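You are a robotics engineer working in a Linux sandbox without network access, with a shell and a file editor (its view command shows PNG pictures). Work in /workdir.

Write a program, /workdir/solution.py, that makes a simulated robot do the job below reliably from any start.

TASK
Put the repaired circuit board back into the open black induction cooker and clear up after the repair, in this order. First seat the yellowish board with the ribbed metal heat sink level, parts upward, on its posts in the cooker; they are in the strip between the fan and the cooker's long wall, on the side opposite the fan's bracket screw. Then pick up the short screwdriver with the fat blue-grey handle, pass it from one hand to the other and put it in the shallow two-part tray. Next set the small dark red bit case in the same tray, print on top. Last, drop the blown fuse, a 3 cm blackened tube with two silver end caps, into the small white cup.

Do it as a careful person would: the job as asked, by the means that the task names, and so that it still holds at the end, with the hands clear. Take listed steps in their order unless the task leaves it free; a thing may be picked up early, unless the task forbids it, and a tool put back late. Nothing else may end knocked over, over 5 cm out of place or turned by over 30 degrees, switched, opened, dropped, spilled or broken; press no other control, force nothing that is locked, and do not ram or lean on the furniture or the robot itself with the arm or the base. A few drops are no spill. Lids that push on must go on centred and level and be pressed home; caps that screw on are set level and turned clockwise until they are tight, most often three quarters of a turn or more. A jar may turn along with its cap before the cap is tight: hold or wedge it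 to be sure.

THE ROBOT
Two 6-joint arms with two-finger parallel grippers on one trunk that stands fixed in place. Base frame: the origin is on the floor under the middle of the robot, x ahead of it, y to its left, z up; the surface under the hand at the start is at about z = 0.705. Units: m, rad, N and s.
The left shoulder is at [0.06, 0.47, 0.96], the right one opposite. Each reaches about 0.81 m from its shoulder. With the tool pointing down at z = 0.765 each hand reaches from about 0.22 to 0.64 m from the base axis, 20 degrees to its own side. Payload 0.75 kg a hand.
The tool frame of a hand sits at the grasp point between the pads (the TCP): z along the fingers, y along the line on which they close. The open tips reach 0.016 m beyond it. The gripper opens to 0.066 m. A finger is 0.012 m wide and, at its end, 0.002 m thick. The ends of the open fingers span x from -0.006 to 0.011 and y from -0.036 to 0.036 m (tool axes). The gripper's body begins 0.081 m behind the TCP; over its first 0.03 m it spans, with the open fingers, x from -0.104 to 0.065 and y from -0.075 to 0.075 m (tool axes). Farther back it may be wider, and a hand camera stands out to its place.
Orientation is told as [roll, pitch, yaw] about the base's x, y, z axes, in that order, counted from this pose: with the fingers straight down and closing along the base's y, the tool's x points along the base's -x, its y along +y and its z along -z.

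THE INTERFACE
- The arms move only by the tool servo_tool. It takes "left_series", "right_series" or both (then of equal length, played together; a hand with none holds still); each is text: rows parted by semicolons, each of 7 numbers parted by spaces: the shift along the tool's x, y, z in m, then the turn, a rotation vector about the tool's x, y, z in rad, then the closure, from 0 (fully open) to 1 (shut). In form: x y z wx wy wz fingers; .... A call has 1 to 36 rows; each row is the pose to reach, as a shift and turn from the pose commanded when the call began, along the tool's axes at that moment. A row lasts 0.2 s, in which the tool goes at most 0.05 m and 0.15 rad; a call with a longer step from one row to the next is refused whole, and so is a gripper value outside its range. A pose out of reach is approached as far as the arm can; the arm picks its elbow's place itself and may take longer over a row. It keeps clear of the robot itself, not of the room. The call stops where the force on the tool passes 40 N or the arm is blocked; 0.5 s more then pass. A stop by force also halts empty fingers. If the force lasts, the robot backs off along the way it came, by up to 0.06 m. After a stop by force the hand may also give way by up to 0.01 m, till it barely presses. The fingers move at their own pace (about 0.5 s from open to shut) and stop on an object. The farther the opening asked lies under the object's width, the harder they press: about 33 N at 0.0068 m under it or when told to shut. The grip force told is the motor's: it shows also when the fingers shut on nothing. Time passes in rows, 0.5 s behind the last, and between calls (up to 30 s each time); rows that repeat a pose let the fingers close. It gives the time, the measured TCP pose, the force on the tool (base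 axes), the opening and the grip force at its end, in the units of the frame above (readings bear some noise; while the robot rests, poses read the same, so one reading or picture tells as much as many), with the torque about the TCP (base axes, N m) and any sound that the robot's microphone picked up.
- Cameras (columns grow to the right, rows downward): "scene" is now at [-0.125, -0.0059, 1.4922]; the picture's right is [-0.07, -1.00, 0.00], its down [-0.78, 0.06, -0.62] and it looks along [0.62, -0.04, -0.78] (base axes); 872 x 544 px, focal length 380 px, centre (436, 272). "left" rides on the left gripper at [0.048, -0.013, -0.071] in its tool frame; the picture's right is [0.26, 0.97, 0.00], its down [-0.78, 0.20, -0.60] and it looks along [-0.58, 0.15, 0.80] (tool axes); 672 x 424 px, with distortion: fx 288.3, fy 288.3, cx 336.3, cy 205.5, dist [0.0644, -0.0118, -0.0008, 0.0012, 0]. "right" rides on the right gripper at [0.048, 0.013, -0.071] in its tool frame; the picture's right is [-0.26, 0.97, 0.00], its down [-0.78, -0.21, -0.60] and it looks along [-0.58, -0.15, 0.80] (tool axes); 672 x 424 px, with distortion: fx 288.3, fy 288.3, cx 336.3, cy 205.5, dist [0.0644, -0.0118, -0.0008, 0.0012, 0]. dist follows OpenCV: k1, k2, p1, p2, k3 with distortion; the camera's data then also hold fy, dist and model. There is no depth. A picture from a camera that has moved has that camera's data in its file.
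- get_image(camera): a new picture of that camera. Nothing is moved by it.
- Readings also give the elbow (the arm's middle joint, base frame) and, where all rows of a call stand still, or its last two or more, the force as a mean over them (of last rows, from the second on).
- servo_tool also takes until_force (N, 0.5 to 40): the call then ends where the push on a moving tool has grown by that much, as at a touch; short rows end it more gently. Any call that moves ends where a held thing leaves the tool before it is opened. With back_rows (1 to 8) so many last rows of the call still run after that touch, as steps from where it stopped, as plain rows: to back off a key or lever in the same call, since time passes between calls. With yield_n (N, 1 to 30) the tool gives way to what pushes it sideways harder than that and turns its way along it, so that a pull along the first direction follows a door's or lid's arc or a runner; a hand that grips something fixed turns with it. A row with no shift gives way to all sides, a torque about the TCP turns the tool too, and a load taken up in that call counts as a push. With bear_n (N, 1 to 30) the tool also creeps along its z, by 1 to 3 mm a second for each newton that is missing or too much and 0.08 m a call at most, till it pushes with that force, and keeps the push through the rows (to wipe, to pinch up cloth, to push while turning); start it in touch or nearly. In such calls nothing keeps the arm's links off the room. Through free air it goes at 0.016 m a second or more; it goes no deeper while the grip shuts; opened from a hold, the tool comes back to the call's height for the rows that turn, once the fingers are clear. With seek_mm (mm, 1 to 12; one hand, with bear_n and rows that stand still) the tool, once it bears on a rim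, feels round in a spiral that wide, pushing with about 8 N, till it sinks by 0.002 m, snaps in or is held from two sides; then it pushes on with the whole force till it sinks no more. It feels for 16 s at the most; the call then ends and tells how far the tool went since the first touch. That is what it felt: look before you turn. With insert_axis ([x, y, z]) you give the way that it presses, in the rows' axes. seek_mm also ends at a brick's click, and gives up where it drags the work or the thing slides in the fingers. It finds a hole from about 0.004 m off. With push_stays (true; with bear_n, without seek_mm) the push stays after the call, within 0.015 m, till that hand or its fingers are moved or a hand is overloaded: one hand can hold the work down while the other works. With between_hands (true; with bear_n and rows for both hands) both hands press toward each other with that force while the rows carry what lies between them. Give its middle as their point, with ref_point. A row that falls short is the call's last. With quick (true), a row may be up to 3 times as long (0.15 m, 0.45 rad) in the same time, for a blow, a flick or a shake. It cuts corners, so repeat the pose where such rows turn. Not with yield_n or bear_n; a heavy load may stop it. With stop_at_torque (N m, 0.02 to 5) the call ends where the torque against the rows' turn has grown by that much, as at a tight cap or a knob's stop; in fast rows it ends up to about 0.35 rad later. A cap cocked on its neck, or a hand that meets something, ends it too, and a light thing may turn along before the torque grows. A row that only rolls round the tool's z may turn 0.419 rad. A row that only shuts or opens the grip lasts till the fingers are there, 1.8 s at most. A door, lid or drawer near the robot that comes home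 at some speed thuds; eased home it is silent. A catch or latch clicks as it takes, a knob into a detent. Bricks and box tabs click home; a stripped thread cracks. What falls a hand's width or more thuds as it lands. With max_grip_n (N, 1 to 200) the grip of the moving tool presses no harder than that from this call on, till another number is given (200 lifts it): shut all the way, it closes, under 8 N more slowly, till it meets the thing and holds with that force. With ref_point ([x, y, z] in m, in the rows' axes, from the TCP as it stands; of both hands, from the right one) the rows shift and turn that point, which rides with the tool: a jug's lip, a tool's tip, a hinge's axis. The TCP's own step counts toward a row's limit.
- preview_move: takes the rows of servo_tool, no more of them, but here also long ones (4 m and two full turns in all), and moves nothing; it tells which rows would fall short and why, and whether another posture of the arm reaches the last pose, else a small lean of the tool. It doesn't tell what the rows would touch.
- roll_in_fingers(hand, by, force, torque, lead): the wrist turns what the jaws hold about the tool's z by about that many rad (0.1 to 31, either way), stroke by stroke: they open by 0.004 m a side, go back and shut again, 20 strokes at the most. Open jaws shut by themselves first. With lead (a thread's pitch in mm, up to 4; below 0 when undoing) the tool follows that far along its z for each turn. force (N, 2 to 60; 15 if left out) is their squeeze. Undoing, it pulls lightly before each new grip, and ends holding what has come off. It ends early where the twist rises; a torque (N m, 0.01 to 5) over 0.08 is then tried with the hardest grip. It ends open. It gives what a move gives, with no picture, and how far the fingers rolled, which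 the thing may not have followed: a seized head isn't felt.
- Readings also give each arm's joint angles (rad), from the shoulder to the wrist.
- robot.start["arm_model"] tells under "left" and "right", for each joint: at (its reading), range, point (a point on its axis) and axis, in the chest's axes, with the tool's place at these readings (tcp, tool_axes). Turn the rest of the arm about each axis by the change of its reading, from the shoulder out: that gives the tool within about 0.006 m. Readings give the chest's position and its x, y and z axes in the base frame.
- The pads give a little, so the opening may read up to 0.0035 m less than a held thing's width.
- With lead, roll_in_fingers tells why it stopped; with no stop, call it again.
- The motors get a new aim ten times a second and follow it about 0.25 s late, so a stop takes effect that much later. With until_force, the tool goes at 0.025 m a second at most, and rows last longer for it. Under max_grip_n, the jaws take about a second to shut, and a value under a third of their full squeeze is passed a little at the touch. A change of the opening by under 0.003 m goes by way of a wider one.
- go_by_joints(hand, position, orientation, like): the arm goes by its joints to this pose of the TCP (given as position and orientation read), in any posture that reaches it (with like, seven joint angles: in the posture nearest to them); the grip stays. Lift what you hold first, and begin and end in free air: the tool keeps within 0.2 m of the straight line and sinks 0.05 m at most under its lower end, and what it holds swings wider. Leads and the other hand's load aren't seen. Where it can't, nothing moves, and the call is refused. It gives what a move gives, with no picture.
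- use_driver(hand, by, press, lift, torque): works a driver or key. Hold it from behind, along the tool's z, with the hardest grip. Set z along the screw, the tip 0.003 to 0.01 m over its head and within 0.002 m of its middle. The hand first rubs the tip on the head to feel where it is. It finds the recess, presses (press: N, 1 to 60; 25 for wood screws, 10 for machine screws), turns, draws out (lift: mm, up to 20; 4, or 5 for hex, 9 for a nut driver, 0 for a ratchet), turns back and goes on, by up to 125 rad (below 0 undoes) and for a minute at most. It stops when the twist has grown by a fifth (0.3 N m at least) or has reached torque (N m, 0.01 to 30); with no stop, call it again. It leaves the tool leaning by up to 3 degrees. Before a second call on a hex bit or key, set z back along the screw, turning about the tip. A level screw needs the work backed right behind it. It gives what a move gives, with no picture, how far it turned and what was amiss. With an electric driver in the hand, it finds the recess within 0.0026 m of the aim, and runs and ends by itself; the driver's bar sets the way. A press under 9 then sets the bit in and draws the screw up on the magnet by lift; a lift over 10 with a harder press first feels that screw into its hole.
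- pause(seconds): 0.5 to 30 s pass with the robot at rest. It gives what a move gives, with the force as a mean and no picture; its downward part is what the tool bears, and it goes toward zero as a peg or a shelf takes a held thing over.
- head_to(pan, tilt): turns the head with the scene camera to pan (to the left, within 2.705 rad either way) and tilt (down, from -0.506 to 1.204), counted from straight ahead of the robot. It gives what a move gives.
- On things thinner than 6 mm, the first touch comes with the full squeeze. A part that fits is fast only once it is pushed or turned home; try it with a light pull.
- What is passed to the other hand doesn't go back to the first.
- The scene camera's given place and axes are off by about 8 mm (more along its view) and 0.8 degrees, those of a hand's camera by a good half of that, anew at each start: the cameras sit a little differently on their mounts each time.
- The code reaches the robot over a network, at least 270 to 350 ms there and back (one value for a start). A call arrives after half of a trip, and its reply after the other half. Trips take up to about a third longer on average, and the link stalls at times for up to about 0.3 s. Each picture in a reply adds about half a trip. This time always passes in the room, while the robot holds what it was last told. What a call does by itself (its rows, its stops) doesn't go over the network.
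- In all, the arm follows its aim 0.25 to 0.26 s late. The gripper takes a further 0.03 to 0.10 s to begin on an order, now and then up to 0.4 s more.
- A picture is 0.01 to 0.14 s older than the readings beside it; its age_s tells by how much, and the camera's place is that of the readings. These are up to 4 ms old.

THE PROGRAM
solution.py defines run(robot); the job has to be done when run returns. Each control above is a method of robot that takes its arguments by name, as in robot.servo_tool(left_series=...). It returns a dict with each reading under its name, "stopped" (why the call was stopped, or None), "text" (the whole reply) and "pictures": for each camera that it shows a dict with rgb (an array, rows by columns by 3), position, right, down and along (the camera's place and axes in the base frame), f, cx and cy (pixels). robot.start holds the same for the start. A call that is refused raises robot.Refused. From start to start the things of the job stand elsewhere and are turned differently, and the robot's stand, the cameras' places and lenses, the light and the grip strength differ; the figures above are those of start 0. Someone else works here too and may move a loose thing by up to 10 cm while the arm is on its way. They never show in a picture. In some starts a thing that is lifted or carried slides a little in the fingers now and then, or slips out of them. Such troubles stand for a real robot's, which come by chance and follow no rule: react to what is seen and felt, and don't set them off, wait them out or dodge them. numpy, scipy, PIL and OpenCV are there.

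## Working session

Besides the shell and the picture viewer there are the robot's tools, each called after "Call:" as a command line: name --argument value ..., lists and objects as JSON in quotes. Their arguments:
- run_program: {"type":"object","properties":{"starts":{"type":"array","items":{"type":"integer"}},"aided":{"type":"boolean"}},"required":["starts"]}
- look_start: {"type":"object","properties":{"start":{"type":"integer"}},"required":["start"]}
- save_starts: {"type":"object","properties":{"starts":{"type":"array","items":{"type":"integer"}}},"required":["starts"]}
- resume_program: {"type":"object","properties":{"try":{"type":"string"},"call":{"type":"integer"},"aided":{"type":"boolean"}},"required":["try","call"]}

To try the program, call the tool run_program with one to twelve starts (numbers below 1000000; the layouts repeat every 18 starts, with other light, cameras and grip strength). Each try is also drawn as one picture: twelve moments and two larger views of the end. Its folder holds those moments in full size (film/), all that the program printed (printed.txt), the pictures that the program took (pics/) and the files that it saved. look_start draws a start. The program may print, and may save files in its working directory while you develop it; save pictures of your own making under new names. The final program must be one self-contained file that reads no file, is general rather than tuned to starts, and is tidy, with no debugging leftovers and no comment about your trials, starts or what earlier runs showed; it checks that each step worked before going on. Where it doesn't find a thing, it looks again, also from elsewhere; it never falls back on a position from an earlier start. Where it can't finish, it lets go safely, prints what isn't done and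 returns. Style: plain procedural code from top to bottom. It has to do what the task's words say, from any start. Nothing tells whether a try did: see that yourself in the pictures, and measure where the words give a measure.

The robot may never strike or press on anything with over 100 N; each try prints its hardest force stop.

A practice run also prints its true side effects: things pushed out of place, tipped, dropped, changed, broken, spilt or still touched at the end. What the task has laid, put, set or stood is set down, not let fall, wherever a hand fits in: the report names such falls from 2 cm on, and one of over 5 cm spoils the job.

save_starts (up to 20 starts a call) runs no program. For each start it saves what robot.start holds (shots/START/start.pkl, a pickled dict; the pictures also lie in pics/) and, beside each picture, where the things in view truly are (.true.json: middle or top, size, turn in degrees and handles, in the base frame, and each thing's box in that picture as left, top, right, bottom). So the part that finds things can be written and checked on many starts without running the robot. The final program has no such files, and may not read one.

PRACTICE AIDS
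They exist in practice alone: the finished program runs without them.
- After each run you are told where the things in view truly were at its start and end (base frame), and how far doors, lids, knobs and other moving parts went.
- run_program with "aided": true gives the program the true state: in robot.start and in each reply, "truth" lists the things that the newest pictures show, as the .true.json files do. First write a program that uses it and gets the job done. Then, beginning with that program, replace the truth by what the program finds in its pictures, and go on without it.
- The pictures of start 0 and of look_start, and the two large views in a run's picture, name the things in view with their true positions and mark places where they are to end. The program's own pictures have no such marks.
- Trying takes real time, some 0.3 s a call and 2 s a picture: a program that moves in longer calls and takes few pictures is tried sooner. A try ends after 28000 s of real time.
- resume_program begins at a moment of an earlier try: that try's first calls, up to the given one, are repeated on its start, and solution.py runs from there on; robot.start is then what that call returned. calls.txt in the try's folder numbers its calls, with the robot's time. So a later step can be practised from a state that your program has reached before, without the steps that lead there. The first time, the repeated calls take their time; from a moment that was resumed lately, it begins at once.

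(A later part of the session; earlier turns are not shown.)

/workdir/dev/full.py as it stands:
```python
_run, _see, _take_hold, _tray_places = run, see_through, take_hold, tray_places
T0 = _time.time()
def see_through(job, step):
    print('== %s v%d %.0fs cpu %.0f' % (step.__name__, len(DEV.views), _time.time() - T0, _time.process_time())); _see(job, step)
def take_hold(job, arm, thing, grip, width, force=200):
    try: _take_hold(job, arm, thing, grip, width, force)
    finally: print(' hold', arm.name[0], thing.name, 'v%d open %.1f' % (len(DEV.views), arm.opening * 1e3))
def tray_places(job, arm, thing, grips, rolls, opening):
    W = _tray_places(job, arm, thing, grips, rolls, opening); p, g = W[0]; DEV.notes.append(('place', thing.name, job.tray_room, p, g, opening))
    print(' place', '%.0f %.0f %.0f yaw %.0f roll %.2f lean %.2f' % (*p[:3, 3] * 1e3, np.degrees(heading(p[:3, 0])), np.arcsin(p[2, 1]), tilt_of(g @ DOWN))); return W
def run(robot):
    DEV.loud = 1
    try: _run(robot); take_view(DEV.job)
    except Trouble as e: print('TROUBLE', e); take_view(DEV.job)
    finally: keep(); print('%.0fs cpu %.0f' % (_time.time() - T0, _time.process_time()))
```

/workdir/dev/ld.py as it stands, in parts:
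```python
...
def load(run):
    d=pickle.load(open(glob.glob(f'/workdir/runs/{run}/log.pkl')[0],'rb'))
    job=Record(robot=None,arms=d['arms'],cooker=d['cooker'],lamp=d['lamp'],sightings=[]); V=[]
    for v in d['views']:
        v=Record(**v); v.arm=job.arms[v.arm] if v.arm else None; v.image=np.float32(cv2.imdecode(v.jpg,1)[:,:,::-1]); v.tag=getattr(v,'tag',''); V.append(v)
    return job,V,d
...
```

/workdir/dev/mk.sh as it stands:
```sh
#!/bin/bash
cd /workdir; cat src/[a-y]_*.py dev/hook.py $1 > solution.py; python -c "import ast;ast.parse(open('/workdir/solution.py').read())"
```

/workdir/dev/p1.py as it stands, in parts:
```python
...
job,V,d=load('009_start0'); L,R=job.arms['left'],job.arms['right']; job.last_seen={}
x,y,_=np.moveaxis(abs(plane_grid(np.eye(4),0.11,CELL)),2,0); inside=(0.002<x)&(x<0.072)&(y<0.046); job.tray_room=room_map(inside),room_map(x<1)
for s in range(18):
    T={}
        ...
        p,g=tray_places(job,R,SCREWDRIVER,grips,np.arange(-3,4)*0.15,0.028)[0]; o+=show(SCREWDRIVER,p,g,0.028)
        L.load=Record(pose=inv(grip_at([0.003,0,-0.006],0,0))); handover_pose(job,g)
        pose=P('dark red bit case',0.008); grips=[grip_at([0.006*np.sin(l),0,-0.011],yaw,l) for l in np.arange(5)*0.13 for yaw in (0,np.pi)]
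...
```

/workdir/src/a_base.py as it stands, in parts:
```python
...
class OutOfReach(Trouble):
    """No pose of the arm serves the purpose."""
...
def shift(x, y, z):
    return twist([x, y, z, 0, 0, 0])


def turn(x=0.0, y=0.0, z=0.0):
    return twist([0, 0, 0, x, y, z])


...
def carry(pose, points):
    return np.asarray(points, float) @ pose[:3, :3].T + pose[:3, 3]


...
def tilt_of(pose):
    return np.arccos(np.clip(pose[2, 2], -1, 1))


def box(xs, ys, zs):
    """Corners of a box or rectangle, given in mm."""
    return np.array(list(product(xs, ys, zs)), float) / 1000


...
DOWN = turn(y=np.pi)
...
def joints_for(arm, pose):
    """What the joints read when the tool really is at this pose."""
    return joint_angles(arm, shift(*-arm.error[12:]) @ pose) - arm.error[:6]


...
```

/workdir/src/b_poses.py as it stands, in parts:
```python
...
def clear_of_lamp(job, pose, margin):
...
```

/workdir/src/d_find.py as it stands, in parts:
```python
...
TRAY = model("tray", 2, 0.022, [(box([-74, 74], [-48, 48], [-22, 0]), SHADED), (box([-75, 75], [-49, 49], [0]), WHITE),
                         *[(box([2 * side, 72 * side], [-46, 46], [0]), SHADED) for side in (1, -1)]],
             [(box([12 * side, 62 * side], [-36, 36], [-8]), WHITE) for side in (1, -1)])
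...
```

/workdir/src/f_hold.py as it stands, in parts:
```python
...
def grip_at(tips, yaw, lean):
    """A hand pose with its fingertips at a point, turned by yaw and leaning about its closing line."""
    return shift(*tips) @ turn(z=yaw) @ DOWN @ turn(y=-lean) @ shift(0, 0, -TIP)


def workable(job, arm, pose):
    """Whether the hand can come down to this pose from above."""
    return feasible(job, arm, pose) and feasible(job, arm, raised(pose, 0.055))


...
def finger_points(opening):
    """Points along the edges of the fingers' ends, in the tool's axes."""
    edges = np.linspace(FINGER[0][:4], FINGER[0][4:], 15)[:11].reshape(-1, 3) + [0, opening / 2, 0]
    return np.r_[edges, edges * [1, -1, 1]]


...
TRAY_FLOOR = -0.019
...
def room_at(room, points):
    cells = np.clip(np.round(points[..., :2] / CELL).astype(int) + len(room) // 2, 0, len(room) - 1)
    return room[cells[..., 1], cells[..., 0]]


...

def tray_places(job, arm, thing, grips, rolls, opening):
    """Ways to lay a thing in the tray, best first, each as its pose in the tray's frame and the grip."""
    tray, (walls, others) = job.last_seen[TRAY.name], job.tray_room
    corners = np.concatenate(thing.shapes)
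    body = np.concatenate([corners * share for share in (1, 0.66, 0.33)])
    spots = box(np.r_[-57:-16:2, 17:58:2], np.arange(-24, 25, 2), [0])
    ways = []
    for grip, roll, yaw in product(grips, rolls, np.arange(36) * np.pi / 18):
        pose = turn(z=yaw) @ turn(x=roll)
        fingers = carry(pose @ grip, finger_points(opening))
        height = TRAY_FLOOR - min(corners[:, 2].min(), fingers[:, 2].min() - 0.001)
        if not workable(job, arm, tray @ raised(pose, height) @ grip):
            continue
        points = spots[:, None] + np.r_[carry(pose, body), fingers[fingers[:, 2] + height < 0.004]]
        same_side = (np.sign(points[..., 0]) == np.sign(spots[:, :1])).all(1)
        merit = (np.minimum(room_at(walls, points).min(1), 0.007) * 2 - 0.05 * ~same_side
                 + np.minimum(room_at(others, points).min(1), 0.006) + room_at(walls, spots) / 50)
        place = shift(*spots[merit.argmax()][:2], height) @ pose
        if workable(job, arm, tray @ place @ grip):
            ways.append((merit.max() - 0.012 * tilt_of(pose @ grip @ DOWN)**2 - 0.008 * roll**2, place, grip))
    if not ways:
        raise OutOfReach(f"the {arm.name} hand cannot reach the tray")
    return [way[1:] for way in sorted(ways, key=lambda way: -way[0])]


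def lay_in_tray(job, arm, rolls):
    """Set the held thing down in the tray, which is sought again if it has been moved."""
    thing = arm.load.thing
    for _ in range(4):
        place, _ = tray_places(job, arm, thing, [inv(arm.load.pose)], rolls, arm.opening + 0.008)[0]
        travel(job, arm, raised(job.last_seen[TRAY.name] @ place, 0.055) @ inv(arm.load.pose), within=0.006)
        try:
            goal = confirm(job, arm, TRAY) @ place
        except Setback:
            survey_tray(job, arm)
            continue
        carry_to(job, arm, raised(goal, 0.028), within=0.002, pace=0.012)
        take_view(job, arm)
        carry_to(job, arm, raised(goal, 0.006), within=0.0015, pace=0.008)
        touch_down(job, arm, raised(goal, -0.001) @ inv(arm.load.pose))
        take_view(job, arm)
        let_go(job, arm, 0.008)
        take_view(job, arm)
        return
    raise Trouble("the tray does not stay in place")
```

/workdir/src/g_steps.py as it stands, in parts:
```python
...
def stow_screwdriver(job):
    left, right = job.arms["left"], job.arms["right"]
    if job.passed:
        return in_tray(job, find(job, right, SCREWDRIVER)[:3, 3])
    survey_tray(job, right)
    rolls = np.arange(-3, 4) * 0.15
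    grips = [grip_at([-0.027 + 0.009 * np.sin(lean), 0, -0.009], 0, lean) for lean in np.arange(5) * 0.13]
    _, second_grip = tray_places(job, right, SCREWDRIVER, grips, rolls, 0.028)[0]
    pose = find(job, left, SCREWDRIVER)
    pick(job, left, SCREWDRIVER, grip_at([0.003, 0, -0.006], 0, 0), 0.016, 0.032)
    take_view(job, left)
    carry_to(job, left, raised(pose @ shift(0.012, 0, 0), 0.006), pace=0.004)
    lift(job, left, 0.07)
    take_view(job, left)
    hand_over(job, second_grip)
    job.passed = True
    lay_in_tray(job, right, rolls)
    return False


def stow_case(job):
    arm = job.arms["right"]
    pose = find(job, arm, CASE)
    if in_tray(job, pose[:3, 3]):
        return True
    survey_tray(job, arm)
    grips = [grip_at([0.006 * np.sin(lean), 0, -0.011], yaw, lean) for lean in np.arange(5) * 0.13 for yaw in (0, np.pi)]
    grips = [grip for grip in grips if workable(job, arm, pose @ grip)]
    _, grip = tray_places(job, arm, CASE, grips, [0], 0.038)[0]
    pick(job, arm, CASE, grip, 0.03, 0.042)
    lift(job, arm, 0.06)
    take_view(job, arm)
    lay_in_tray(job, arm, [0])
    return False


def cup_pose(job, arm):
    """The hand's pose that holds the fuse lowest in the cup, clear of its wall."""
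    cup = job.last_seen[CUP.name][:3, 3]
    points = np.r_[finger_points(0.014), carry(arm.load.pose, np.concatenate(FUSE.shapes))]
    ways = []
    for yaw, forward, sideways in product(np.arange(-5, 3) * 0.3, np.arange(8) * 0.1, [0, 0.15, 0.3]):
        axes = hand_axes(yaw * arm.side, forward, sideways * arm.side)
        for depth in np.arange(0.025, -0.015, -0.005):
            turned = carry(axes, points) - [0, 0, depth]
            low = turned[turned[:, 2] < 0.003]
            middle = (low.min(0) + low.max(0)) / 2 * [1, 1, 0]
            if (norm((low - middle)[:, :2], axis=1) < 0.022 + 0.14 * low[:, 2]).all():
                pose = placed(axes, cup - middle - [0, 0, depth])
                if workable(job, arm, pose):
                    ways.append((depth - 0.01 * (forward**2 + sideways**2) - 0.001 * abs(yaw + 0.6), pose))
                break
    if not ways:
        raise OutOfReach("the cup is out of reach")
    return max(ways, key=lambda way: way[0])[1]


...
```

```bash
kill -- -$(cat /tmp/bash_jobs.1000/ada24a06831f/pid); cd /workdir; python - <<'EOF'
s=open('src/f_hold.py').read()
a=s.index('def tray_places'); b=s.index('def lay_in_tray')
s=s[:a]+'''def tray_places(job, arm, thing, grips, rolls, opening):
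    """The best way to lay a thing in the tray: its pose in the tray's frame, and the grip."""
    def merits(spots, points):
        points = spots[:, None] + points
        return np.minimum(room_at(walls, points).min(1), 0.007), np.minimum(room_at(others, points).min(1), 0.006)

    tray, (walls, others) = job.last_seen[TRAY.name], job.tray_room
    corners, fingers = np.concatenate(thing.shapes), finger_points(opening)
    filled = np.concatenate([corners * [share, 1, 0] for share in np.linspace(0, 1, 9)])
    footprint = np.unique(np.round(filled / 0.002), axis=0) * 0.002
    spots = box(np.r_[-57:-16:2, 17:58:2], np.arange(-24, 25, 2), [0])
    ways = []
    for yaw in np.arange(36) * np.pi / 18:
        body = np.array(merits(spots, carry(turn(z=yaw), footprint)))
        best = [k for k in np.argsort(-2 * body[0] - body[1] - room_at(walls, spots) / 50)[:150] if body[0, k] > 0]
        for grip, roll in product(grips, rolls) if best else ():
            pose = turn(z=yaw) @ turn(x=roll)
            ends = carry(pose @ grip, fingers)
            height = TRAY_FLOOR - min(corners[:, 2].min(), ends[:, 2].min() - 0.001)
            from_walls, from_others = np.minimum(body[:, best], merits(spots[best], ends[ends[:, 2] + height < 0.004]))
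            merit = 2 * from_walls + from_others - 0.012 * tilt_of(pose @ grip @ DOWN)**2 - 0.008 * roll**2
            ways.append((merit.max(), shift(*spots[best][merit.argmax(), :2], height) @ pose, grip))
    for _, place, grip in sorted(ways, key=lambda way: -way[0]):
        if workable(job, arm, tray @ place @ grip):
            return place, grip
    raise OutOfReach(f"the {arm.name} hand cannot reach the tray")


'''+s[b:]
s=s.replace("tray_places(job, arm, thing, [inv(arm.load.pose)], rolls, arm.opening + 0.008)[0]","tray_place(job, arm, thing, [inv(arm.load.pose)], rolls, arm.opening + 0.008)").replace("tray_places","tray_place")
open('src/f_hold.py','w').write(s)
import re
for f in ('src/g_steps.py','dev/p1.py','dev/full.py'):
    s=open(f).read(); s=s.replace("0.028)[0]","0.028)").replace("0.038)[0]","0.038)").replace("tray_places","tray_place").replace("p, g = W[0]","p, g = W"); open(f,'w').write(s)
EOF
timeout 400 python -u dev/p1.py
```

```text
 0 | -29   4  -9 yaw  -30 roll  0.00 lean 0.00 room 4 | -37  -6  -3 yaw  -10 roll  0.00 lean 0.00 room 7 | cup -5 lean 0.15 True 4s
 1 |  29  -2  -6 yaw  -17 roll -0.15 lean 0.13 room 3 | -39   4  -3 yaw  173 roll  0.00 lean 0.26 room 7 | cup -5 lean 0.00 True 4s
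 2 | -29   4  -9 yaw   61 roll  0.00 lean 0.00 room 4 | -37  -6  -3 yaw   81 roll  0.00 lean 0.00 room 7 | cup 5 lean 0.30 True 4s
 3 | -29   4  -9 yaw   81 roll  0.00 lean 0.00 room 4 | -37  -6  -3 yaw  101 roll  0.00 lean 0.00 room 7 | cup 5 lean 0.30 True 4s
 4 | -23  -2  -0 yaw  -73 roll  0.45 lean 0.39 room 3 the right hand cannot reach the tray 3s
 5 | -29   4  -8 yaw  -40 roll  0.00 lean 0.13 room 3 |  37  -6  -3 yaw  -10 roll  0.00 lean 0.26 room 8 | cup 0 lean 0.20 True 4s
 6 | -29   4  -9 yaw  -30 roll  0.00 lean 0.00 room 4 | -37  -6  -3 yaw  -10 roll  0.00 lean 0.00 room 7 | cup 10 lean 0.67 True 4s
 7 | -29   4  -9 yaw  -23 roll  0.00 lean 0.00 room 4 | -37  -6  -3 yaw   -3 roll  0.00 lean 0.13 room 7 | cup 5 lean 0.42 True 5s
 8 | -29  -4  -9 yaw   28 roll  0.00 lean 0.00 room 4 | -37  -6  -3 yaw  168 roll  0.00 lean 0.13 room 7 | cup 5 lean 0.43 True 4s
 9 |  29  -4  -9 yaw   60 roll  0.00 lean 0.00 room 4 |  37  -6  -3 yaw  -90 roll  0.00 lean 0.00 room 9 | cup 5 lean 0.42 True 4s
10 | -29   4  -9 yaw  -30 roll  0.00 lean 0.00 room 4 | -37  -6  -3 yaw  -10 roll  0.00 lean 0.00 room 7 | cup -5 lean 0.00 True 5s
11 | -29   4  -9 yaw   54 roll  0.00 lean 0.00 room 4 | -37  -6  -3 yaw   74 roll  0.00 lean 0.00 room 7 | cup 5 lean 0.50 True 5s
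12 | -29  -4  -9 yaw  -62 roll  0.00 lean 0.00 room 4 | -37  -6  -3 yaw   98 roll  0.00 lean 0.13 room 7 | cup 5 lean 0.30 True 4s
13 | -29   4  -9 yaw   59 roll  0.00 lean 0.00 room 4 | -37  -6  -3 yaw   79 roll  0.00 lean 0.00 room 7 | cup -5 lean 0.00 True 4s
14 |  29  -4  -9 yaw  -33 roll  0.00 lean 0.00 room 4 |  37  -6  -3 yaw  177 roll  0.00 lean 0.13 room 9 | cup -5 lean 0.30 True 4s
15 |  29  -4  -9 yaw   62 roll  0.00 lean 0.00 room 4 |  37  -6  -3 yaw  -88 roll  0.00 lean 0.00 room 9 | cup -5 lean 0.00 True 4s
16 |  29  -4  -9 yaw   49 roll  0.00 lean 0.00 room 4 |  37  -6  -3 yaw -101 roll  0.00 lean 0.00 room 9 | cup 5 lean 0.42 True 4s
17 |  49   2  -3 yaw  -32 roll -0.30 lean 0.26 room 3 |  37  -6  -3 yaw  -12 roll  0.00 lean 0.26 room 8 | cup 0 lean 0.20 True 4s
```

```bash
cd /workdir; python - <<'EOF'
s=open('src/f_hold.py').read()
s=s.replace('''    spots = box(np.r_[-57:-16:2, 17:58:2], np.arange(-24, 25, 2), [0])
    ways = []
    for yaw in np.arange(36) * np.pi / 18:
''','''    ways = []
    for yaw, side in product(np.arange(36) * np.pi / 18, (1, -1)):
        spots = box(side * np.arange(17, 58, 2), np.arange(-24, 25, 2), [0])
''').replace("[:150] if","[:80] if").replace("arm.opening + 0.008)\n        travel","arm.opening + 0.004)\n        travel")
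open('src/f_hold.py','w').write(s)
for f in ('src/g_steps.py','dev/p1.py'):
    s=open(f).read(); s=s.replace("0.028)","0.024)").replace("0.038)","0.034)").replace("-0.027 +","-0.024 +").replace("-0.027+","-0.024+").replace("[0.003, 0, -0.006]","[0.006, 0, -0.006]").replace("[0.003,0,-0.006]","[0.006,0,-0.006]").replace("finger_points(0.014)","finger_points(0.011)").replace("0.022 + 0.14","0.023 + 0.14"); open(f,'w').write(s)
EOF
sed -i 's/for s in range(18):/for s in (0,1,4,6,8,12,17):/' dev/p1.py; timeout 400 python -u dev/p1.py; dev/mk.sh dev/full.py; grep -n "^def run\|^def see_through" solution.py
```

```text
 0 |  43   2  -9 yaw  -30 roll  0.00 lean 0.00 room 5 |  37  -2  -3 yaw  -20 roll  0.00 lean 0.00 room 8 | cup -10 lean 0.10 True 4s
 1 | -39  -4  -5 yaw  -27 roll  0.30 lean 0.00 room 4 |  35   2  -3 yaw  163 roll  0.00 lean 0.26 room 7 | cup -10 lean 0.00 True 4s
 4 | -39  -4  -5 yaw -123 roll  0.30 lean 0.00 room 4 the right hand cannot reach the tray 3s
 6 |  43   2  -9 yaw  -30 roll  0.00 lean 0.00 room 5 |  37  -2  -3 yaw  -20 roll  0.00 lean 0.00 room 8 | cup 10 lean 0.67 True 5s
 8 | -43  -2  -9 yaw  -32 roll  0.00 lean 0.00 room 5 | -37  -2  -3 yaw  158 roll  0.00 lean 0.13 room 7 | cup 5 lean 0.43 True 5s
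12 | -31  -2  -9 yaw  -62 roll  0.00 lean 0.00 room 5 | -37   0  -3 yaw   98 roll  0.00 lean 0.13 room 9 | cup 0 lean 0.34 True 4s
17 |  39   4  -5 yaw  -42 roll  0.30 lean 0.00 room 4 | -37   0  -3 yaw  -22 roll  0.00 lean 0.26 room 7 | cup -5 lean 0.20 True 4s
1186:def see_through(job, step):
1200:def run(robot):
1262:def see_through(job, step):
1270:def run(robot):
```

```bash
cd /workdir; cat > dev/p2.py <<'EOF'
exec(open('/workdir/dev/ld.py').read())
job,V,d=load('009_start0'); L,R=job.arms['left'],job.arms['right']; job.lamp=np.array([0.655,-0.232,1.03])
for x in (0.569,0.643):
 for yaw in (0,25,50):
  for l in (0.26,0.39,0.52,0.65):
    g=grip_at([0,0,-0.011],0,l); o='%.3f %d %.2f'%(x,yaw,l)
    for h in (0,0.04,0.055):
        p=shift(x,-0.195,0.724+h)@turn(z=np.radians(yaw))@g; q=joints_for(R,p); o+=' | q2 %.2f q4 %.2f lamp %s'%(q[2],q[4],[m for m in (0,4,8,12,20,30) if clear_of_lamp(job,p,m/1e3)][-1:])
    print(o)
EOF
python dev/p2.py
```

```text
0.569 0 0.26 | q2 1.23 q4 0.77 lamp [20] | q2 1.24 q4 0.84 lamp [4] | q2 1.24 q4 0.87 lamp [4]
0.569 0 0.39 | q2 1.37 q4 0.59 lamp [30] | q2 1.38 q4 0.66 lamp [30] | q2 1.38 q4 0.69 lamp [20]
0.569 0 0.52 | q2 1.48 q4 0.46 lamp [30] | q2 1.50 q4 0.52 lamp [30] | q2 1.50 q4 0.55 lamp [20]
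0.569 0 0.65 | q2 1.57 q4 0.41 lamp [30] | q2 1.59 q4 0.44 lamp [30] | q2 1.60 q4 0.46 lamp [20]
0.569 25 0.26 | q2 1.28 q4 0.70 lamp [20] | q2 1.29 q4 0.77 lamp [] | q2 1.28 q4 0.80 lamp []
0.569 25 0.39 | q2 1.43 q4 0.47 lamp [30] | q2 1.44 q4 0.54 lamp [20] | q2 1.44 q4 0.57 lamp [20]
0.569 25 0.52 | q2 1.56 q4 0.24 lamp [30] | q2 1.58 q4 0.32 lamp [30] | q2 1.58 q4 0.35 lamp [20]
0.569 25 0.65 | q2 1.67 q4 0.06 lamp [30] | q2 1.69 q4 0.11 lamp [30] | q2 1.69 q4 0.13 lamp [20]
0.569 50 0.26 | q2 1.25 q4 0.74 lamp [12] | q2 1.26 q4 0.81 lamp [] | q2 1.26 q4 0.84 lamp []
0.569 50 0.39 | q2 1.39 q4 0.54 lamp [30] | q2 1.41 q4 0.61 lamp [4] | q2 1.41 q4 0.64 lamp [0]
0.569 50 0.52 | q2 1.51 q4 0.38 lamp [30] | q2 1.53 q4 0.44 lamp [20] | q2 1.53 q4 0.47 lamp [20]
0.569 50 0.65 | q2 1.61 q4 0.30 lamp [30] | q2 1.63 q4 0.34 lamp [30] | q2 1.64 q4 0.35 lamp [20]
0.643 0 0.26 | q2 0.64 q4 1.06 lamp [8] | q2 0.65 q4 1.12 lamp [] | q2 0.65 q4 1.15 lamp []
0.643 0 0.39 | q2 0.90 q4 0.81 lamp [12] | q2 0.92 q4 0.87 lamp [] | q2 0.92 q4 0.89 lamp []
0.643 0 0.52 | q2 1.08 q4 0.61 lamp [30] | q2 1.10 q4 0.67 lamp [0] | q2 1.10 q4 0.69 lamp []
0.643 0 0.65 | q2 1.21 q4 0.47 lamp [30] | q2 1.24 q4 0.52 lamp [20] | q2 1.24 q4 0.54 lamp [12]
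0.643 25 0.26 | q2 0.72 q4 0.99 lamp [8] | q2 0.73 q4 1.05 lamp [] | q2 0.73 q4 1.08 lamp []
0.643 25 0.39 | q2 0.98 q4 0.70 lamp [12] | q2 1.00 q4 0.77 lamp [] | q2 1.00 q4 0.80 lamp []
0.643 25 0.52 | q2 1.17 q4 0.45 lamp [30] | q2 1.19 q4 0.52 lamp [] | q2 1.19 q4 0.55 lamp []
0.643 25 0.65 | q2 1.31 q4 0.22 lamp [30] | q2 1.34 q4 0.28 lamp [12] | q2 1.34 q4 0.31 lamp [4]
0.643 50 0.26 | q2 0.64 q4 1.06 lamp [8] | q2 0.66 q4 1.12 lamp [] | q2 0.66 q4 1.14 lamp []
0.643 50 0.39 | q2 0.91 q4 0.80 lamp [12] | q2 0.92 q4 0.86 lamp [] | q2 0.92 q4 0.89 lamp []
0.643 50 0.52 | q2 1.08 q4 0.60 lamp [20] | q2 1.11 q4 0.66 lamp [] | q2 1.11 q4 0.68 lamp []
0.643 50 0.65 | q2 1.22 q4 0.46 lamp [30] | q2 1.24 q4 0.50 lamp [8] | q2 1.25 q4 0.53 lamp []
```

```bash
cd /workdir; ls; wc -l src/*.py; cat src/a_base.py src/b_poses.py
```

```text
dev
pics
runs
shots
solution.py
src
start0
  327 src/a_base.py
  105 src/b_poses.py
  107 src/c_calib.py
  235 src/d_find.py
   98 src/e_look.py
  148 src/f_hold.py
  157 src/g_steps.py
   30 src/h_run.py
 1207 total
"""Seat the circuit board in the cooker, then put away screwdriver, bit case and fuse.

The arms' readings are some degrees off, so each arm first calibrates itself on the
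cooker's brass screw bosses. Things are found by matching simple solid models to the
pictures. Poses are 4 x 4 matrices in the base frame; units are m, rad and N.
"""
from itertools import product
from types import SimpleNamespace as Record

import cv2
import numpy as np
from numpy.linalg import inv, norm
from scipy.optimize import least_squares
from scipy.spatial import ConvexHull
from scipy.spatial.transform import Rotation


class Trouble(Exception):
    """A step cannot be carried on as planned."""


class OutOfReach(Trouble):
    """No pose of the arm serves the purpose."""


class Setback(Trouble):
    """A thing has been moved, missed or lost; its step begins afresh."""


# ---------------------------------------------------------------- geometry

def twist(six):
    """Pose from a shift and a rotation vector."""
    pose = np.eye(4)
    pose[:3, 3] = six[:3]
    pose[:3, :3] = cv2.Rodrigues(np.array(six[3:], float))[0]
    return pose


def shift(x, y, z):
    return twist([x, y, z, 0, 0, 0])


def turn(x=0.0, y=0.0, z=0.0):
    return twist([0, 0, 0, x, y, z])


def step_to(start, end):
    """Shift and rotation vector from one pose to another, in the axes of the first."""
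    change = inv(start) @ end
    return np.r_[change[:3, 3], Rotation.from_matrix(change[:3, :3]).as_rotvec()]


def carry(pose, points):
    return np.asarray(points, float) @ pose[:3, :3].T + pose[:3, 3]


def placed(pose, position):
    """The same axes at another position."""
    return shift(*(position - pose[:3, 3])) @ pose


def raised(pose, height):
    return shift(0, 0, height) @ pose


def heading(direction):
    return np.arctan2(direction[1], direction[0])


def tilt_of(pose):
    return np.arccos(np.clip(pose[2, 2], -1, 1))


def box(xs, ys, zs):
    """Corners of a box or rectangle, given in mm."""
    return np.array(list(product(xs, ys, zs)), float) / 1000


def solid(corners, margin):
    """Bounding planes of a convex body, grown by a margin."""
    planes = np.unique(ConvexHull(corners).equations.round(6), axis=0)
    return planes - [0, 0, 0, margin]


def hidden(points, eye, planes):
    """Which points lie in or behind a convex body, as seen from the eye."""
    at_point = points @ planes[:, :3].T + planes[:, 3]
    rise = planes[:, :3] @ eye + planes[:, 3] - at_point
    crossing = -at_point / np.where(rise == 0, 1e-12, rise)
    enter = np.where(rise < 0, crossing, 0).max(-1)
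    leave = np.where(rise >= 0, crossing, 1).min(-1)
    return np.maximum(enter, 0) < np.minimum(leave, 1)


# ---------------------------------------------------------------- the arms

SIDES = {"left": 1, "right": -1}
DOWN = turn(y=np.pi)
FULL_OPENING = 0.066
TIP = 0.016
UPPER_ARM, FOREARM, HAND = np.array([0.06, 0, 0.3]), 0.3, 0.2
JOINT_LOW = np.array([-3.0, -1.7, 0.62, -2.9, 0.2, -2.9])
JOINT_HIGH = np.array([3.0, 1.18, 2.9, 2.9, 2.1, 2.9])
# Friction lets each joint rest this far to either side of its mean sag.
JOINT_PLAY = np.array([2.5, 17, 7, 2.5, 4, 2]) / 1000
JOINT_SAG = np.array([0, 8, -2, -3, 2, 3]) / 1000
# Likely size of an arm's errors: joint zeros, camera shift and turn, shoulder place.
ARM_ERROR = np.r_[15, 15, 15, 50, 50, 25, [4] * 3, [9] * 3, [8] * 3] / 1000
FINGER = [np.r_[box([-4.5, 7.5], [0.5, 2.5], [16]), box([-19, 22], [1, 19], [-40])],
          box([-26, 26], [1, 26], [-39, -66])]
GRIPPER_BODY = box([-104, 65], [-75, 75], [-66, -150])


def tool_pose(arm, q):
    """Where the tool of a faultless arm is at these joint angles."""
    elbow = shift(*arm.shoulder) @ turn(z=q[0]) @ turn(y=q[1]) @ shift(*UPPER_ARM)
    wrist = elbow @ turn(y=q[2]) @ shift(0, 0, FOREARM) @ turn(z=q[3]) @ turn(y=q[4])
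    return wrist @ twist([0, 0, HAND, 0, 0, q[5]])


def joint_angles(arm, pose):
    """The inverse of tool_pose; the elbow comes out straight where the pose is too far."""
    wrist = pose[:3, 3] - HAND * pose[:3, 2] - arm.shoulder
    span, upper = norm(wrist), norm(UPPER_ARM)
    crank = np.arctan2(UPPER_ARM[0], UPPER_ARM[2])
    at_shoulder = np.arccos(np.clip((span**2 + upper**2 - FOREARM**2) / (2 * span * upper), -1, 1))
    at_elbow = np.arccos(np.clip((span**2 - upper**2 - FOREARM**2) / (2 * upper * FOREARM), -1, 1))
    q = [heading(wrist), np.arccos(wrist[2] / span) - at_shoulder - crank, at_elbow + crank]
    rest = inv(turn(z=q[0]) @ turn(y=q[1] + q[2])) @ pose
    return np.r_[q, heading(rest[:3, 2]), tilt_of(rest), np.arctan2(rest[2, 1], -rest[2, 0])]


def true_pose(arm, q, error=None):
    """Where the tool really is when the joints read q."""
    error = arm.error if error is None else error
    return shift(*error[12:]) @ tool_pose(arm, q + error[:6])


def joints_for(arm, pose):
    """What the joints read when the tool really is at this pose."""
    return joint_angles(arm, shift(*-arm.error[12:]) @ pose) - arm.error[:6]


def where(arm):
    return true_pose(arm, arm.q)


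def read_pose(reading, hand):
    roll, pitch, yaw = reading[hand + "_orientation"]
    return shift(*reading[hand + "_position"]) @ turn(z=yaw) @ turn(y=pitch) @ turn(x=roll) @ DOWN


def camera_pose(picture):
    pose = shift(*picture["position"])
    pose[:3, :3] = np.transpose([picture["right"], picture["down"], picture["along"]])
    return pose


def take_reading(job, reading):
    for hand, arm in job.arms.items():
        arm.q = joint_angles(arm, read_pose(reading, hand))
        arm.opening = reading[hand + "_opening"]
        if reading["stopped"]:
            arm.command = read_pose(reading, hand)


def set_up(robot):
    job = Record(robot=robot, arms={}, cooker=None, lamp=None, last_seen={})
    for hand, side in SIDES.items():
        pose = read_pose(robot.start, hand)
        job.arms[hand] = Record(
            name=hand, side=side, shoulder=np.array([0.06, 0.47 * side, 0.96]),
            mount=inv(pose) @ camera_pose(robot.start["pictures"][hand]),
            error=np.zeros(len(ARM_ERROR)), command=pose, sag=JOINT_SAG.copy(), closure=0.0, load=None)
    take_reading(job, robot.start)
    return job


def other(job, arm):
    return job.arms["right" if arm.name == "left" else "left"]


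# ---------------------------------------------------------------- moving

def send(job, arm, poses, **options):
    """Command the poses one after another. Returns why the arm stopped, or None."""
    rows = []
    for start, end in zip([arm.command] + poses, poses):
        step = step_to(start, end)
        parts = int(max(norm(step[:3]) / 0.045, norm(step[3:]) / 0.14)) + 1
        rows += [start @ twist(step * (k + 1) / parts) for k in range(parts)]
    for first in range(0, len(rows), 36):
        batch = rows[first:first + 36]
        text = ";".join(" ".join(f"{v:.5f}" for v in [*step_to(arm.command, row), arm.closure])
                        for row in batch)
        reading = job.robot.servo_tool(**{arm.name + "_series": text}, **options)
        arm.command = batch[-1]
        take_reading(job, reading)
        if arm.load and arm.opening < arm.load.least_opening:
            thing, arm.load = arm.load.thing, None
            job.last_seen[thing.name] = placed(np.eye(4), np.r_[where(arm)[:2, 3], thing.level])
            raise Setback(f"the {thing.name} slipped out of the {arm.name} hand")
        if reading["stopped"]:
            return reading["stopped"]
    return None


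def follow(job, arm, path, free=True):
    """Lead the joints along a path, each command running ahead by the joint's friction."""
    start, poses = arm.q, []
    last, command = start, joint_angles(arm, arm.command)
    for q in path:
        way = np.sign(q - last) * (abs(q - last) > 0.0012)
        command = np.where(way == 0, command, q - arm.sag + way * JOINT_PLAY)
        last = np.where(way == 0, last, q)
        poses.append(tool_pose(arm, command))
    stopped = send(job, arm, poses)
    if free and not stopped:
        lag = arm.q - command
        slid = (arm.q - start) * way > 0.004
        sag = np.where(slid, lag + way * JOINT_PLAY, np.clip(arm.sag, lag - JOINT_PLAY, lag + JOINT_PLAY))
        arm.sag = np.clip(arm.sag + 0.6 * (sag - arm.sag), JOINT_SAG - 0.025, JOINT_SAG + 0.025)
    return stopped


def path_to(arm, goal, pace, straight):
    """Joint angles for each row of a move; pace is the tool's way in one row."""
    start, end = where(arm), joints_for(arm, goal)
    step = step_to(start, goal)
    rows = int(max(norm(step[:3]) / pace, abs(end - arm.q).max() / (5 * pace))) + 1
    if straight:
        return [joints_for(arm, start @ twist(step * (k + 1) / rows)) for k in range(rows)]
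    return [arm.q + (end - arm.q) * (k + 1) / rows for k in range(rows)]


def move(job, arm, goal, within=0.006, pace=0.022, straight=True):
    """Bring the tool to the goal, and correct until it is close enough."""
    stops = 0
    for _ in range(6):
        stopped = follow(job, arm, path_to(arm, goal, pace, straight))
        stops += bool(stopped)
        if stops > 2:
            raise Trouble(f"the {arm.name} arm is blocked")
        miss = step_to(where(arm), goal)
        if norm(miss[:3]) < within and norm(miss[3:]) < 0.008 + 4 * within:
            return


def set_fingers(job, arm, opening, force=200):
    arm.closure = float(np.clip(1 - opening / FULL_OPENING, 0, 1))
    send(job, arm, [arm.command] * 5, max_grip_n=force)


def touch_down(job, arm, goal):
    """A short slow move that may end in touch, and so is not corrected."""
    follow(job, arm, path_to(arm, goal, 0.003, True), free=False)


# ---------------------------------------------------------------- pictures

def hand_solids(pose, opening, with_body):
    parts = [(part + [0, opening / 2, 0]) * [1, side, 1] for part in FINGER for side in (1, -1)]
    return [solid(carry(pose, part), 0.002) for part in parts + [GRIPPER_BODY] * with_body]


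def take_view(job, arm=None):
    """A picture from a hand's camera, or from the scene camera."""
    name = arm.name if arm else "scene"
    picture = job.robot.get_image(camera=name)["pictures"][name]
    view = Record(arm=arm, image=np.float32(picture["rgb"]), pose=camera_pose(picture),
                  focal=np.array([picture["f"], picture.get("fy", picture["f"])]),
                  centre=np.array([picture["cx"], picture["cy"]]),
                  distortion=picture.get("dist", np.zeros(5)),
                  hands=[(each, each.q, each.opening) for each in job.arms.values()])
    if arm:
        view.q = joint_angles(arm, view.pose @ inv(arm.mount))
    aim_view(view)
    return view


def eye_pose(arm, q, error=None):
    error = arm.error if error is None else error
    return true_pose(arm, q, error) @ twist(error[6:12]) @ arm.mount


def aim_view(view):
    """Give a view its calibrated pose and the hands that stand in its way."""
    if view.arm:
        view.pose = eye_pose(view.arm, view.q)
    view.blockers = [part for arm, q, opening in view.hands
                     for part in hand_solids(true_pose(arm, q), opening, arm is not view.arm)]


def to_pixels(view, local):
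    """Pixels of points given in the camera's axes."""
    k1, k2, p1, p2 = view.distortion[:4]
    flat = np.clip(local[..., :2] / np.maximum(local[..., 2:], 1e-4), -1.7, 1.7)
    x, y = flat[..., 0], flat[..., 1]
    r = x * x + y * y
    radial = 1 + k1 * r + k2 * r * r
    bent = np.stack([x * radial + 2 * p1 * x * y + p2 * (r + 2 * x * x),
                     y * radial + 2 * p2 * x * y + p1 * (r + 2 * y * y)], -1)
    return bent * view.focal + view.centre


def project(view, points):
    return to_pixels(view, carry(inv(view.pose), points))


def visible(view, points, more_solids=()):
    pixels = project(view, points)
    seen = ((pixels > 3) & (pixels < np.array(view.image.shape[1::-1]) - 4)).all(-1)
    for planes in [*view.blockers, *more_solids]:
        seen[seen] = ~hidden(points[seen], view.pose[:3, 3], planes)
    return seen


def sample(image, pixels):
    return cv2.remap(image, np.float32(pixels), None, cv2.INTER_LINEAR, borderMode=cv2.BORDER_REPLICATE)


def plane_grid(pose, half, cell):
    """A square of points in the x-y plane of a pose; columns run along x, rows along y."""
    ticks = np.arange(-round(half / cell), round(half / cell) + 1) * cell
    x, y = np.meshgrid(ticks, ticks)
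    return carry(pose, np.dstack([x, y, 0 * x]))


# ---------------------------------------------------------------- choosing poses

# Balls (x, y, z, radius in the tool's axes) that cover the hand behind its fingers.
HAND_BALLS = np.array([[-85, 0, -108, 32], [0, 55, -100, 28], [0, -55, -100, 28], [45, 0, -88, 24],
                       [0, 0, -145, 48], [0, 0, -200, 45]]) / 1000
SHADE_RADIUS, SHADE_BOTTOM = 0.095, 0.975
CLEAR_SIGHT = np.array([-0.40, 0, 0.92])


def hand_axes(yaw, forward=0.0, sideways=0.0):
    """Fingers down, turned by yaw, then leaning ahead and to the robot's right."""
    return turn(x=-sideways, y=-forward) @ turn(z=yaw) @ DOWN


def hands_apart(one, two):
    """The gap between two hands behind their fingers."""
    apart = norm(carry(one, HAND_BALLS[:, :3])[:, None] - carry(two, HAND_BALLS[:, :3]), axis=2)
    return (apart - HAND_BALLS[:, 3] - HAND_BALLS[:, 3:]).min()


def clear_of_lamp(job, pose, margin):
    if job.lamp is None:
        return True
    balls = carry(pose, HAND_BALLS[:, :3])
    beside = np.maximum(norm(balls[:, :2] - job.lamp[:2], axis=1) - SHADE_RADIUS, 0)
    below = np.maximum(SHADE_BOTTOM - balls[:, 2], 0)
    return (np.hypot(beside, below) > HAND_BALLS[:, 3] + margin).all()


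def feasible(job, arm, pose, lowest=0.75):
    """Whether the arm can take this pose with its hand clear of bench and lamp."""
    q = joints_for(arm, pose)
    heights = carry(pose, HAND_BALLS[:, :3])[:, 2] - HAND_BALLS[:, 3]
    return (JOINT_LOW < q).all() and (q < JOINT_HIGH).all() and heights.min() > lowest and clear_of_lamp(job, pose, 0.012)


def travel(job, arm, goal, within=0.02):
    """Go through free air by the joints, on a detour where the hand would dip or brush the lamp."""
    start, end = arm.q, joints_for(arm, goal)
    floor = min(where(arm)[2, 3], goal[2, 3], 0.82) - 0.006
    for back, up in sorted(product([0, 0.03, 0.06, 0.1], [0, 0.02, 0.05]), key=sum):
        middle = shift(-back, 0, up) @ true_pose(arm, (start + end) / 2)
        via = joints_for(arm, middle) if back or up else (start + end) / 2
        poses = [true_pose(arm, q) for q in np.r_[np.linspace(start, via, 8), np.linspace(via, end, 8)]]
        if all(pose[2, 3] > floor and clear_of_lamp(job, pose, 0.004) for pose in poses[1:]):
            if back or up:
                move(job, arm, middle, within=0.03, straight=False)
            break
    move(job, arm, goal, within, straight=False)


def park(job, arm):
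    goal = shift(0.25, 0.34 * arm.side, 0.96) @ DOWN
    if norm(step_to(where(arm), goal)[:3]) > 0.05:
        travel(job, arm, goal, within=0.03)


def look_pose(arm, target, axes, distance):
    """The pose with these axes from which the camera sees the target past the fingers."""
    return placed(axes, target - carry(axes, arm.mount[:3, 3] + distance * CLEAR_SIGHT))


def drawn_in(arm, pose):
    """The pose, moved toward the shoulder where it is too far."""
    wrist = pose[:3, 3] - HAND * pose[:3, 2] - arm.shoulder
    excess = max(norm(wrist) - 0.56, 0)
    return shift(*(-excess * wrist[:2] / norm(wrist[:2])), 0) @ pose


def look_at(job, arm, target, yaw, distance=0.2):
    """Take a picture of a point, from as near to this yaw and to upright as the arm can."""
    choices = product(np.arange(-8, 9) * 0.3, np.arange(-1, 6) * 0.15, np.arange(-4, 5) * 0.15)
    for swing, forward, sideways in sorted(choices, key=lambda c: 0.1 * c[0]**2 + c[1]**2 + c[2]**2):
        pose = look_pose(arm, target, hand_axes(yaw + swing, forward, sideways), distance)
        if (pose[2, 3] > 0.795 and feasible(job, arm, raised(pose, 0.01), lowest=0.82)
                and hands_apart(pose, where(other(job, arm))) > 0.05):
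            travel(job, arm, pose)
            return take_view(job, arm)
    raise OutOfReach(f"the {arm.name} hand cannot look there")


# Calibration looks of the left hand (mirrored for the right one):
# x and y of the point on the cooker, then yaw, lean ahead and lean sideways.
SURVEY = [(-0.1, 0.1, -1.5, 0.1, -0.1), (0.05, -0.1, -2.2, 0.4, -0.5), (-0.1, -0.05, -1.5, 0.3, 0.3),
          (-0.05, 0.15, -0.7, 0.1, 0.4), (-0.05, 0.1, -0.1, 0.5, -0.1), (0.05, -0.05, 0.5, 0.0, 0.5),
          (-0.05, -0.05, 0.8, -0.2, 0.6)]


def survey_poses(job, arm):
    for x, y, yaw, forward, sideways in SURVEY:
        axes = hand_axes(yaw * arm.side, forward, sideways * arm.side)
        pose = drawn_in(arm, look_pose(arm, job.cooker[:3, 3] + [x, y * arm.side, 0], axes, 0.26))
        if feasible(job, arm, pose, lowest=0.82):
            yield pose


def clear_the_view(job):
    """Draw both hands back from the bench and turn the head to it."""
    for arm in job.arms.values():
        here = where(arm)
        move(job, arm, placed(here, np.array([0.27, here[1, 3], here[2, 3]])), within=0.03)
        park(job, arm)
    take_reading(job, job.robot.head_to(pan=0.0, tilt=0.95))
```

```bash
cd /workdir; cat src/c_calib.py
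```

```text
# ---------------------------------------------------------------- calibration

# The cooker's frame lies in the middle of its screw bosses, level with their tops.
# Its y runs along the long walls, away from the fan; the board's posts are toward +x.
BOSS_HEIGHT = 0.735
# Bright round marks in the cooker: seven bosses and the fan's label.
MARKS = np.array([[120.8, 168.8, 0], [121.8, 21.3, 0], [121.4, -170.1, 0], [-121.4, -166.7, 0],
                  [-123.7, 10.6, 0], [-120.8, 168.0, 0], [-7.1, 164.7, 0], [-24.2, -66.7, -1.9]]) / 1000
# How each looks: its radius, then its brightness in quarters of that from the middle out.
MARK_LOOKS = [(0.0064, [0, 1, 0.85, 0.55, 0])] * 7 + [(0.013, [0.9, 0.9, 1, 1, 0])]
COOKER_ERROR = np.array([0.012, 0.012, 0.025])


def unpack(job, state):
    """The cooker's pose and both arms' errors, from unknowns counted in their likely sizes."""
    x, y, yaw = state[:3] * COOKER_ERROR
    errors = dict(zip(SIDES, state[3:].reshape(2, -1) * ARM_ERROR))
    return job.rough_cooker @ twist([x, y, 0, 0, 0, yaw]), errors


def mark_pixels(job, state, view, marks):
    cooker, errors = unpack(job, state)
    eye = eye_pose(view.arm, view.q, errors[view.arm.name])
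    return to_pixels(view, carry(inv(eye) @ cooker, MARKS[marks])).ravel()


def round_spots(view, centre, radius, shades, reach):
    """Pixels near a point that show a level round mark, each with how well it fits."""
    cell = radius / 8
    grid = plane_grid(shift(*centre), reach + 11 * cell, cell)
    patch = sample(np.sqrt(view.image.mean(2)), project(view, grid))
    quarters = norm(plane_grid(np.eye(4), 10 * cell, cell), axis=2) / radius * 4
    blur = 0.9 * norm(view.pose[:3, 3] - centre) / view.focal[0] / cell
    pattern = cv2.GaussianBlur(np.float32(np.interp(quarters - 0.5, range(5), shades)), (0, 0), blur)
    fit = cv2.matchTemplate(patch, pattern, cv2.TM_CCOEFF_NORMED)
    peaks = (fit == cv2.dilate(fit, np.ones((11, 11)))) & (fit > 0.65)
    spots = []
    for row, column in np.argwhere(peaks[1:-1, 1:-1]) + 1:
        lines = fit[row, column - 1:column + 2], fit[row - 1:row + 2, column]
        offset = [(a - c) / (2 * min(a - 2 * b + c, -1e-6)) for a, b, c in lines]
        spot = grid[row + 10, column + 10] + np.r_[offset, 0] * cell
        sight = view.pose[:3, 3] - spot
        if sight[2] > 0.45 * norm(sight) and visible(view, plane_grid(shift(*spot), radius, radius)).all():
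            spots.append((project(view, spot), fit[row, column]))
    return spots


def match_marks(job, view):
    """The likeliest pairing of the cooker's marks with spots in the picture."""
    marks = np.arange(len(MARKS))
    expected = mark_pixels(job, job.state, view, marks)
    slopes = np.transpose([mark_pixels(job, job.state + 0.01 * unit, view, marks) - expected
                           for unit in np.eye(len(job.state))]) / 0.01
    spread = slopes @ job.doubt @ slopes.T
    spread += np.diag(0.8 + 0.003 * np.diag(spread))
    guesses = [(0.0, [], expected, spread)]
    for mark, centre in zip(marks, carry(job.cooker, MARKS)):
        rows = slice(2 * mark, 2 * mark + 2)
        stray = 3.5 * np.sqrt(np.trace(spread[rows, rows]))
        if norm(expected[rows] - view.centre) > 400 + min(stray, 100):
            continue
        reach = min(stray * norm(centre - view.pose[:3, 3]) / view.focal[0], 0.12)
        spots = round_spots(view, centre, *MARK_LOOKS[mark], reach)
        for score, pairs, mean, cov in list(guesses):
            weight = inv(cov[rows, rows])
            gain = cov[:, rows] @ weight
            for pixel, fit in spots:
                miss = pixel - mean[rows]
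                merit = 7 + 14 * (fit - 0.8) + (np.log(np.linalg.det(weight)) - miss @ weight @ miss) / 2
                if miss @ weight @ miss < 16:
                    guesses.append((score + merit, pairs + [(mark, pixel)], mean + gain @ miss,
                                    cov - gain @ cov[rows]))
        guesses = sorted(guesses, key=lambda guess: -guess[0])[:300]
    return guesses[0][:2]


def calibrate(job, view, least_score=6):
    """Refit the cooker's pose and the arms' errors with the marks that this view shows."""
    aim_view(view)
    score, pairs = match_marks(job, view)
    if score < least_score:
        return 0
    job.sightings[id(view)] = (view, [mark for mark, _ in pairs], np.ravel([pixel for _, pixel in pairs]))

    def misfit(state):
        misses = np.concatenate([mark_pixels(job, state, seen, marks) - pixels
                                 for seen, marks, pixels in job.sightings.values()]) / 0.4
        return np.r_[misses / (1 + (misses / 3)**2)**0.25, state]

    fit = least_squares(misfit, job.state, method="lm", xtol=1e-4, ftol=1e-5)
    job.state, job.doubt = fit.x, inv(fit.jac.T @ fit.jac)
    job.cooker, errors = unpack(job, job.state)
    for hand, arm in job.arms.items():
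        arm.error = errors[hand]
    aim_view(view)
    return len(pairs)


def begin_calibration(job, cooker):
    job.cooker = job.rough_cooker = cooker
    job.state = np.zeros(len(COOKER_ERROR) + 2 * len(ARM_ERROR))
    job.doubt = np.eye(len(job.state))
    job.sightings = {}
    for arm in job.arms.values():
        arm.error = 0 * ARM_ERROR
```

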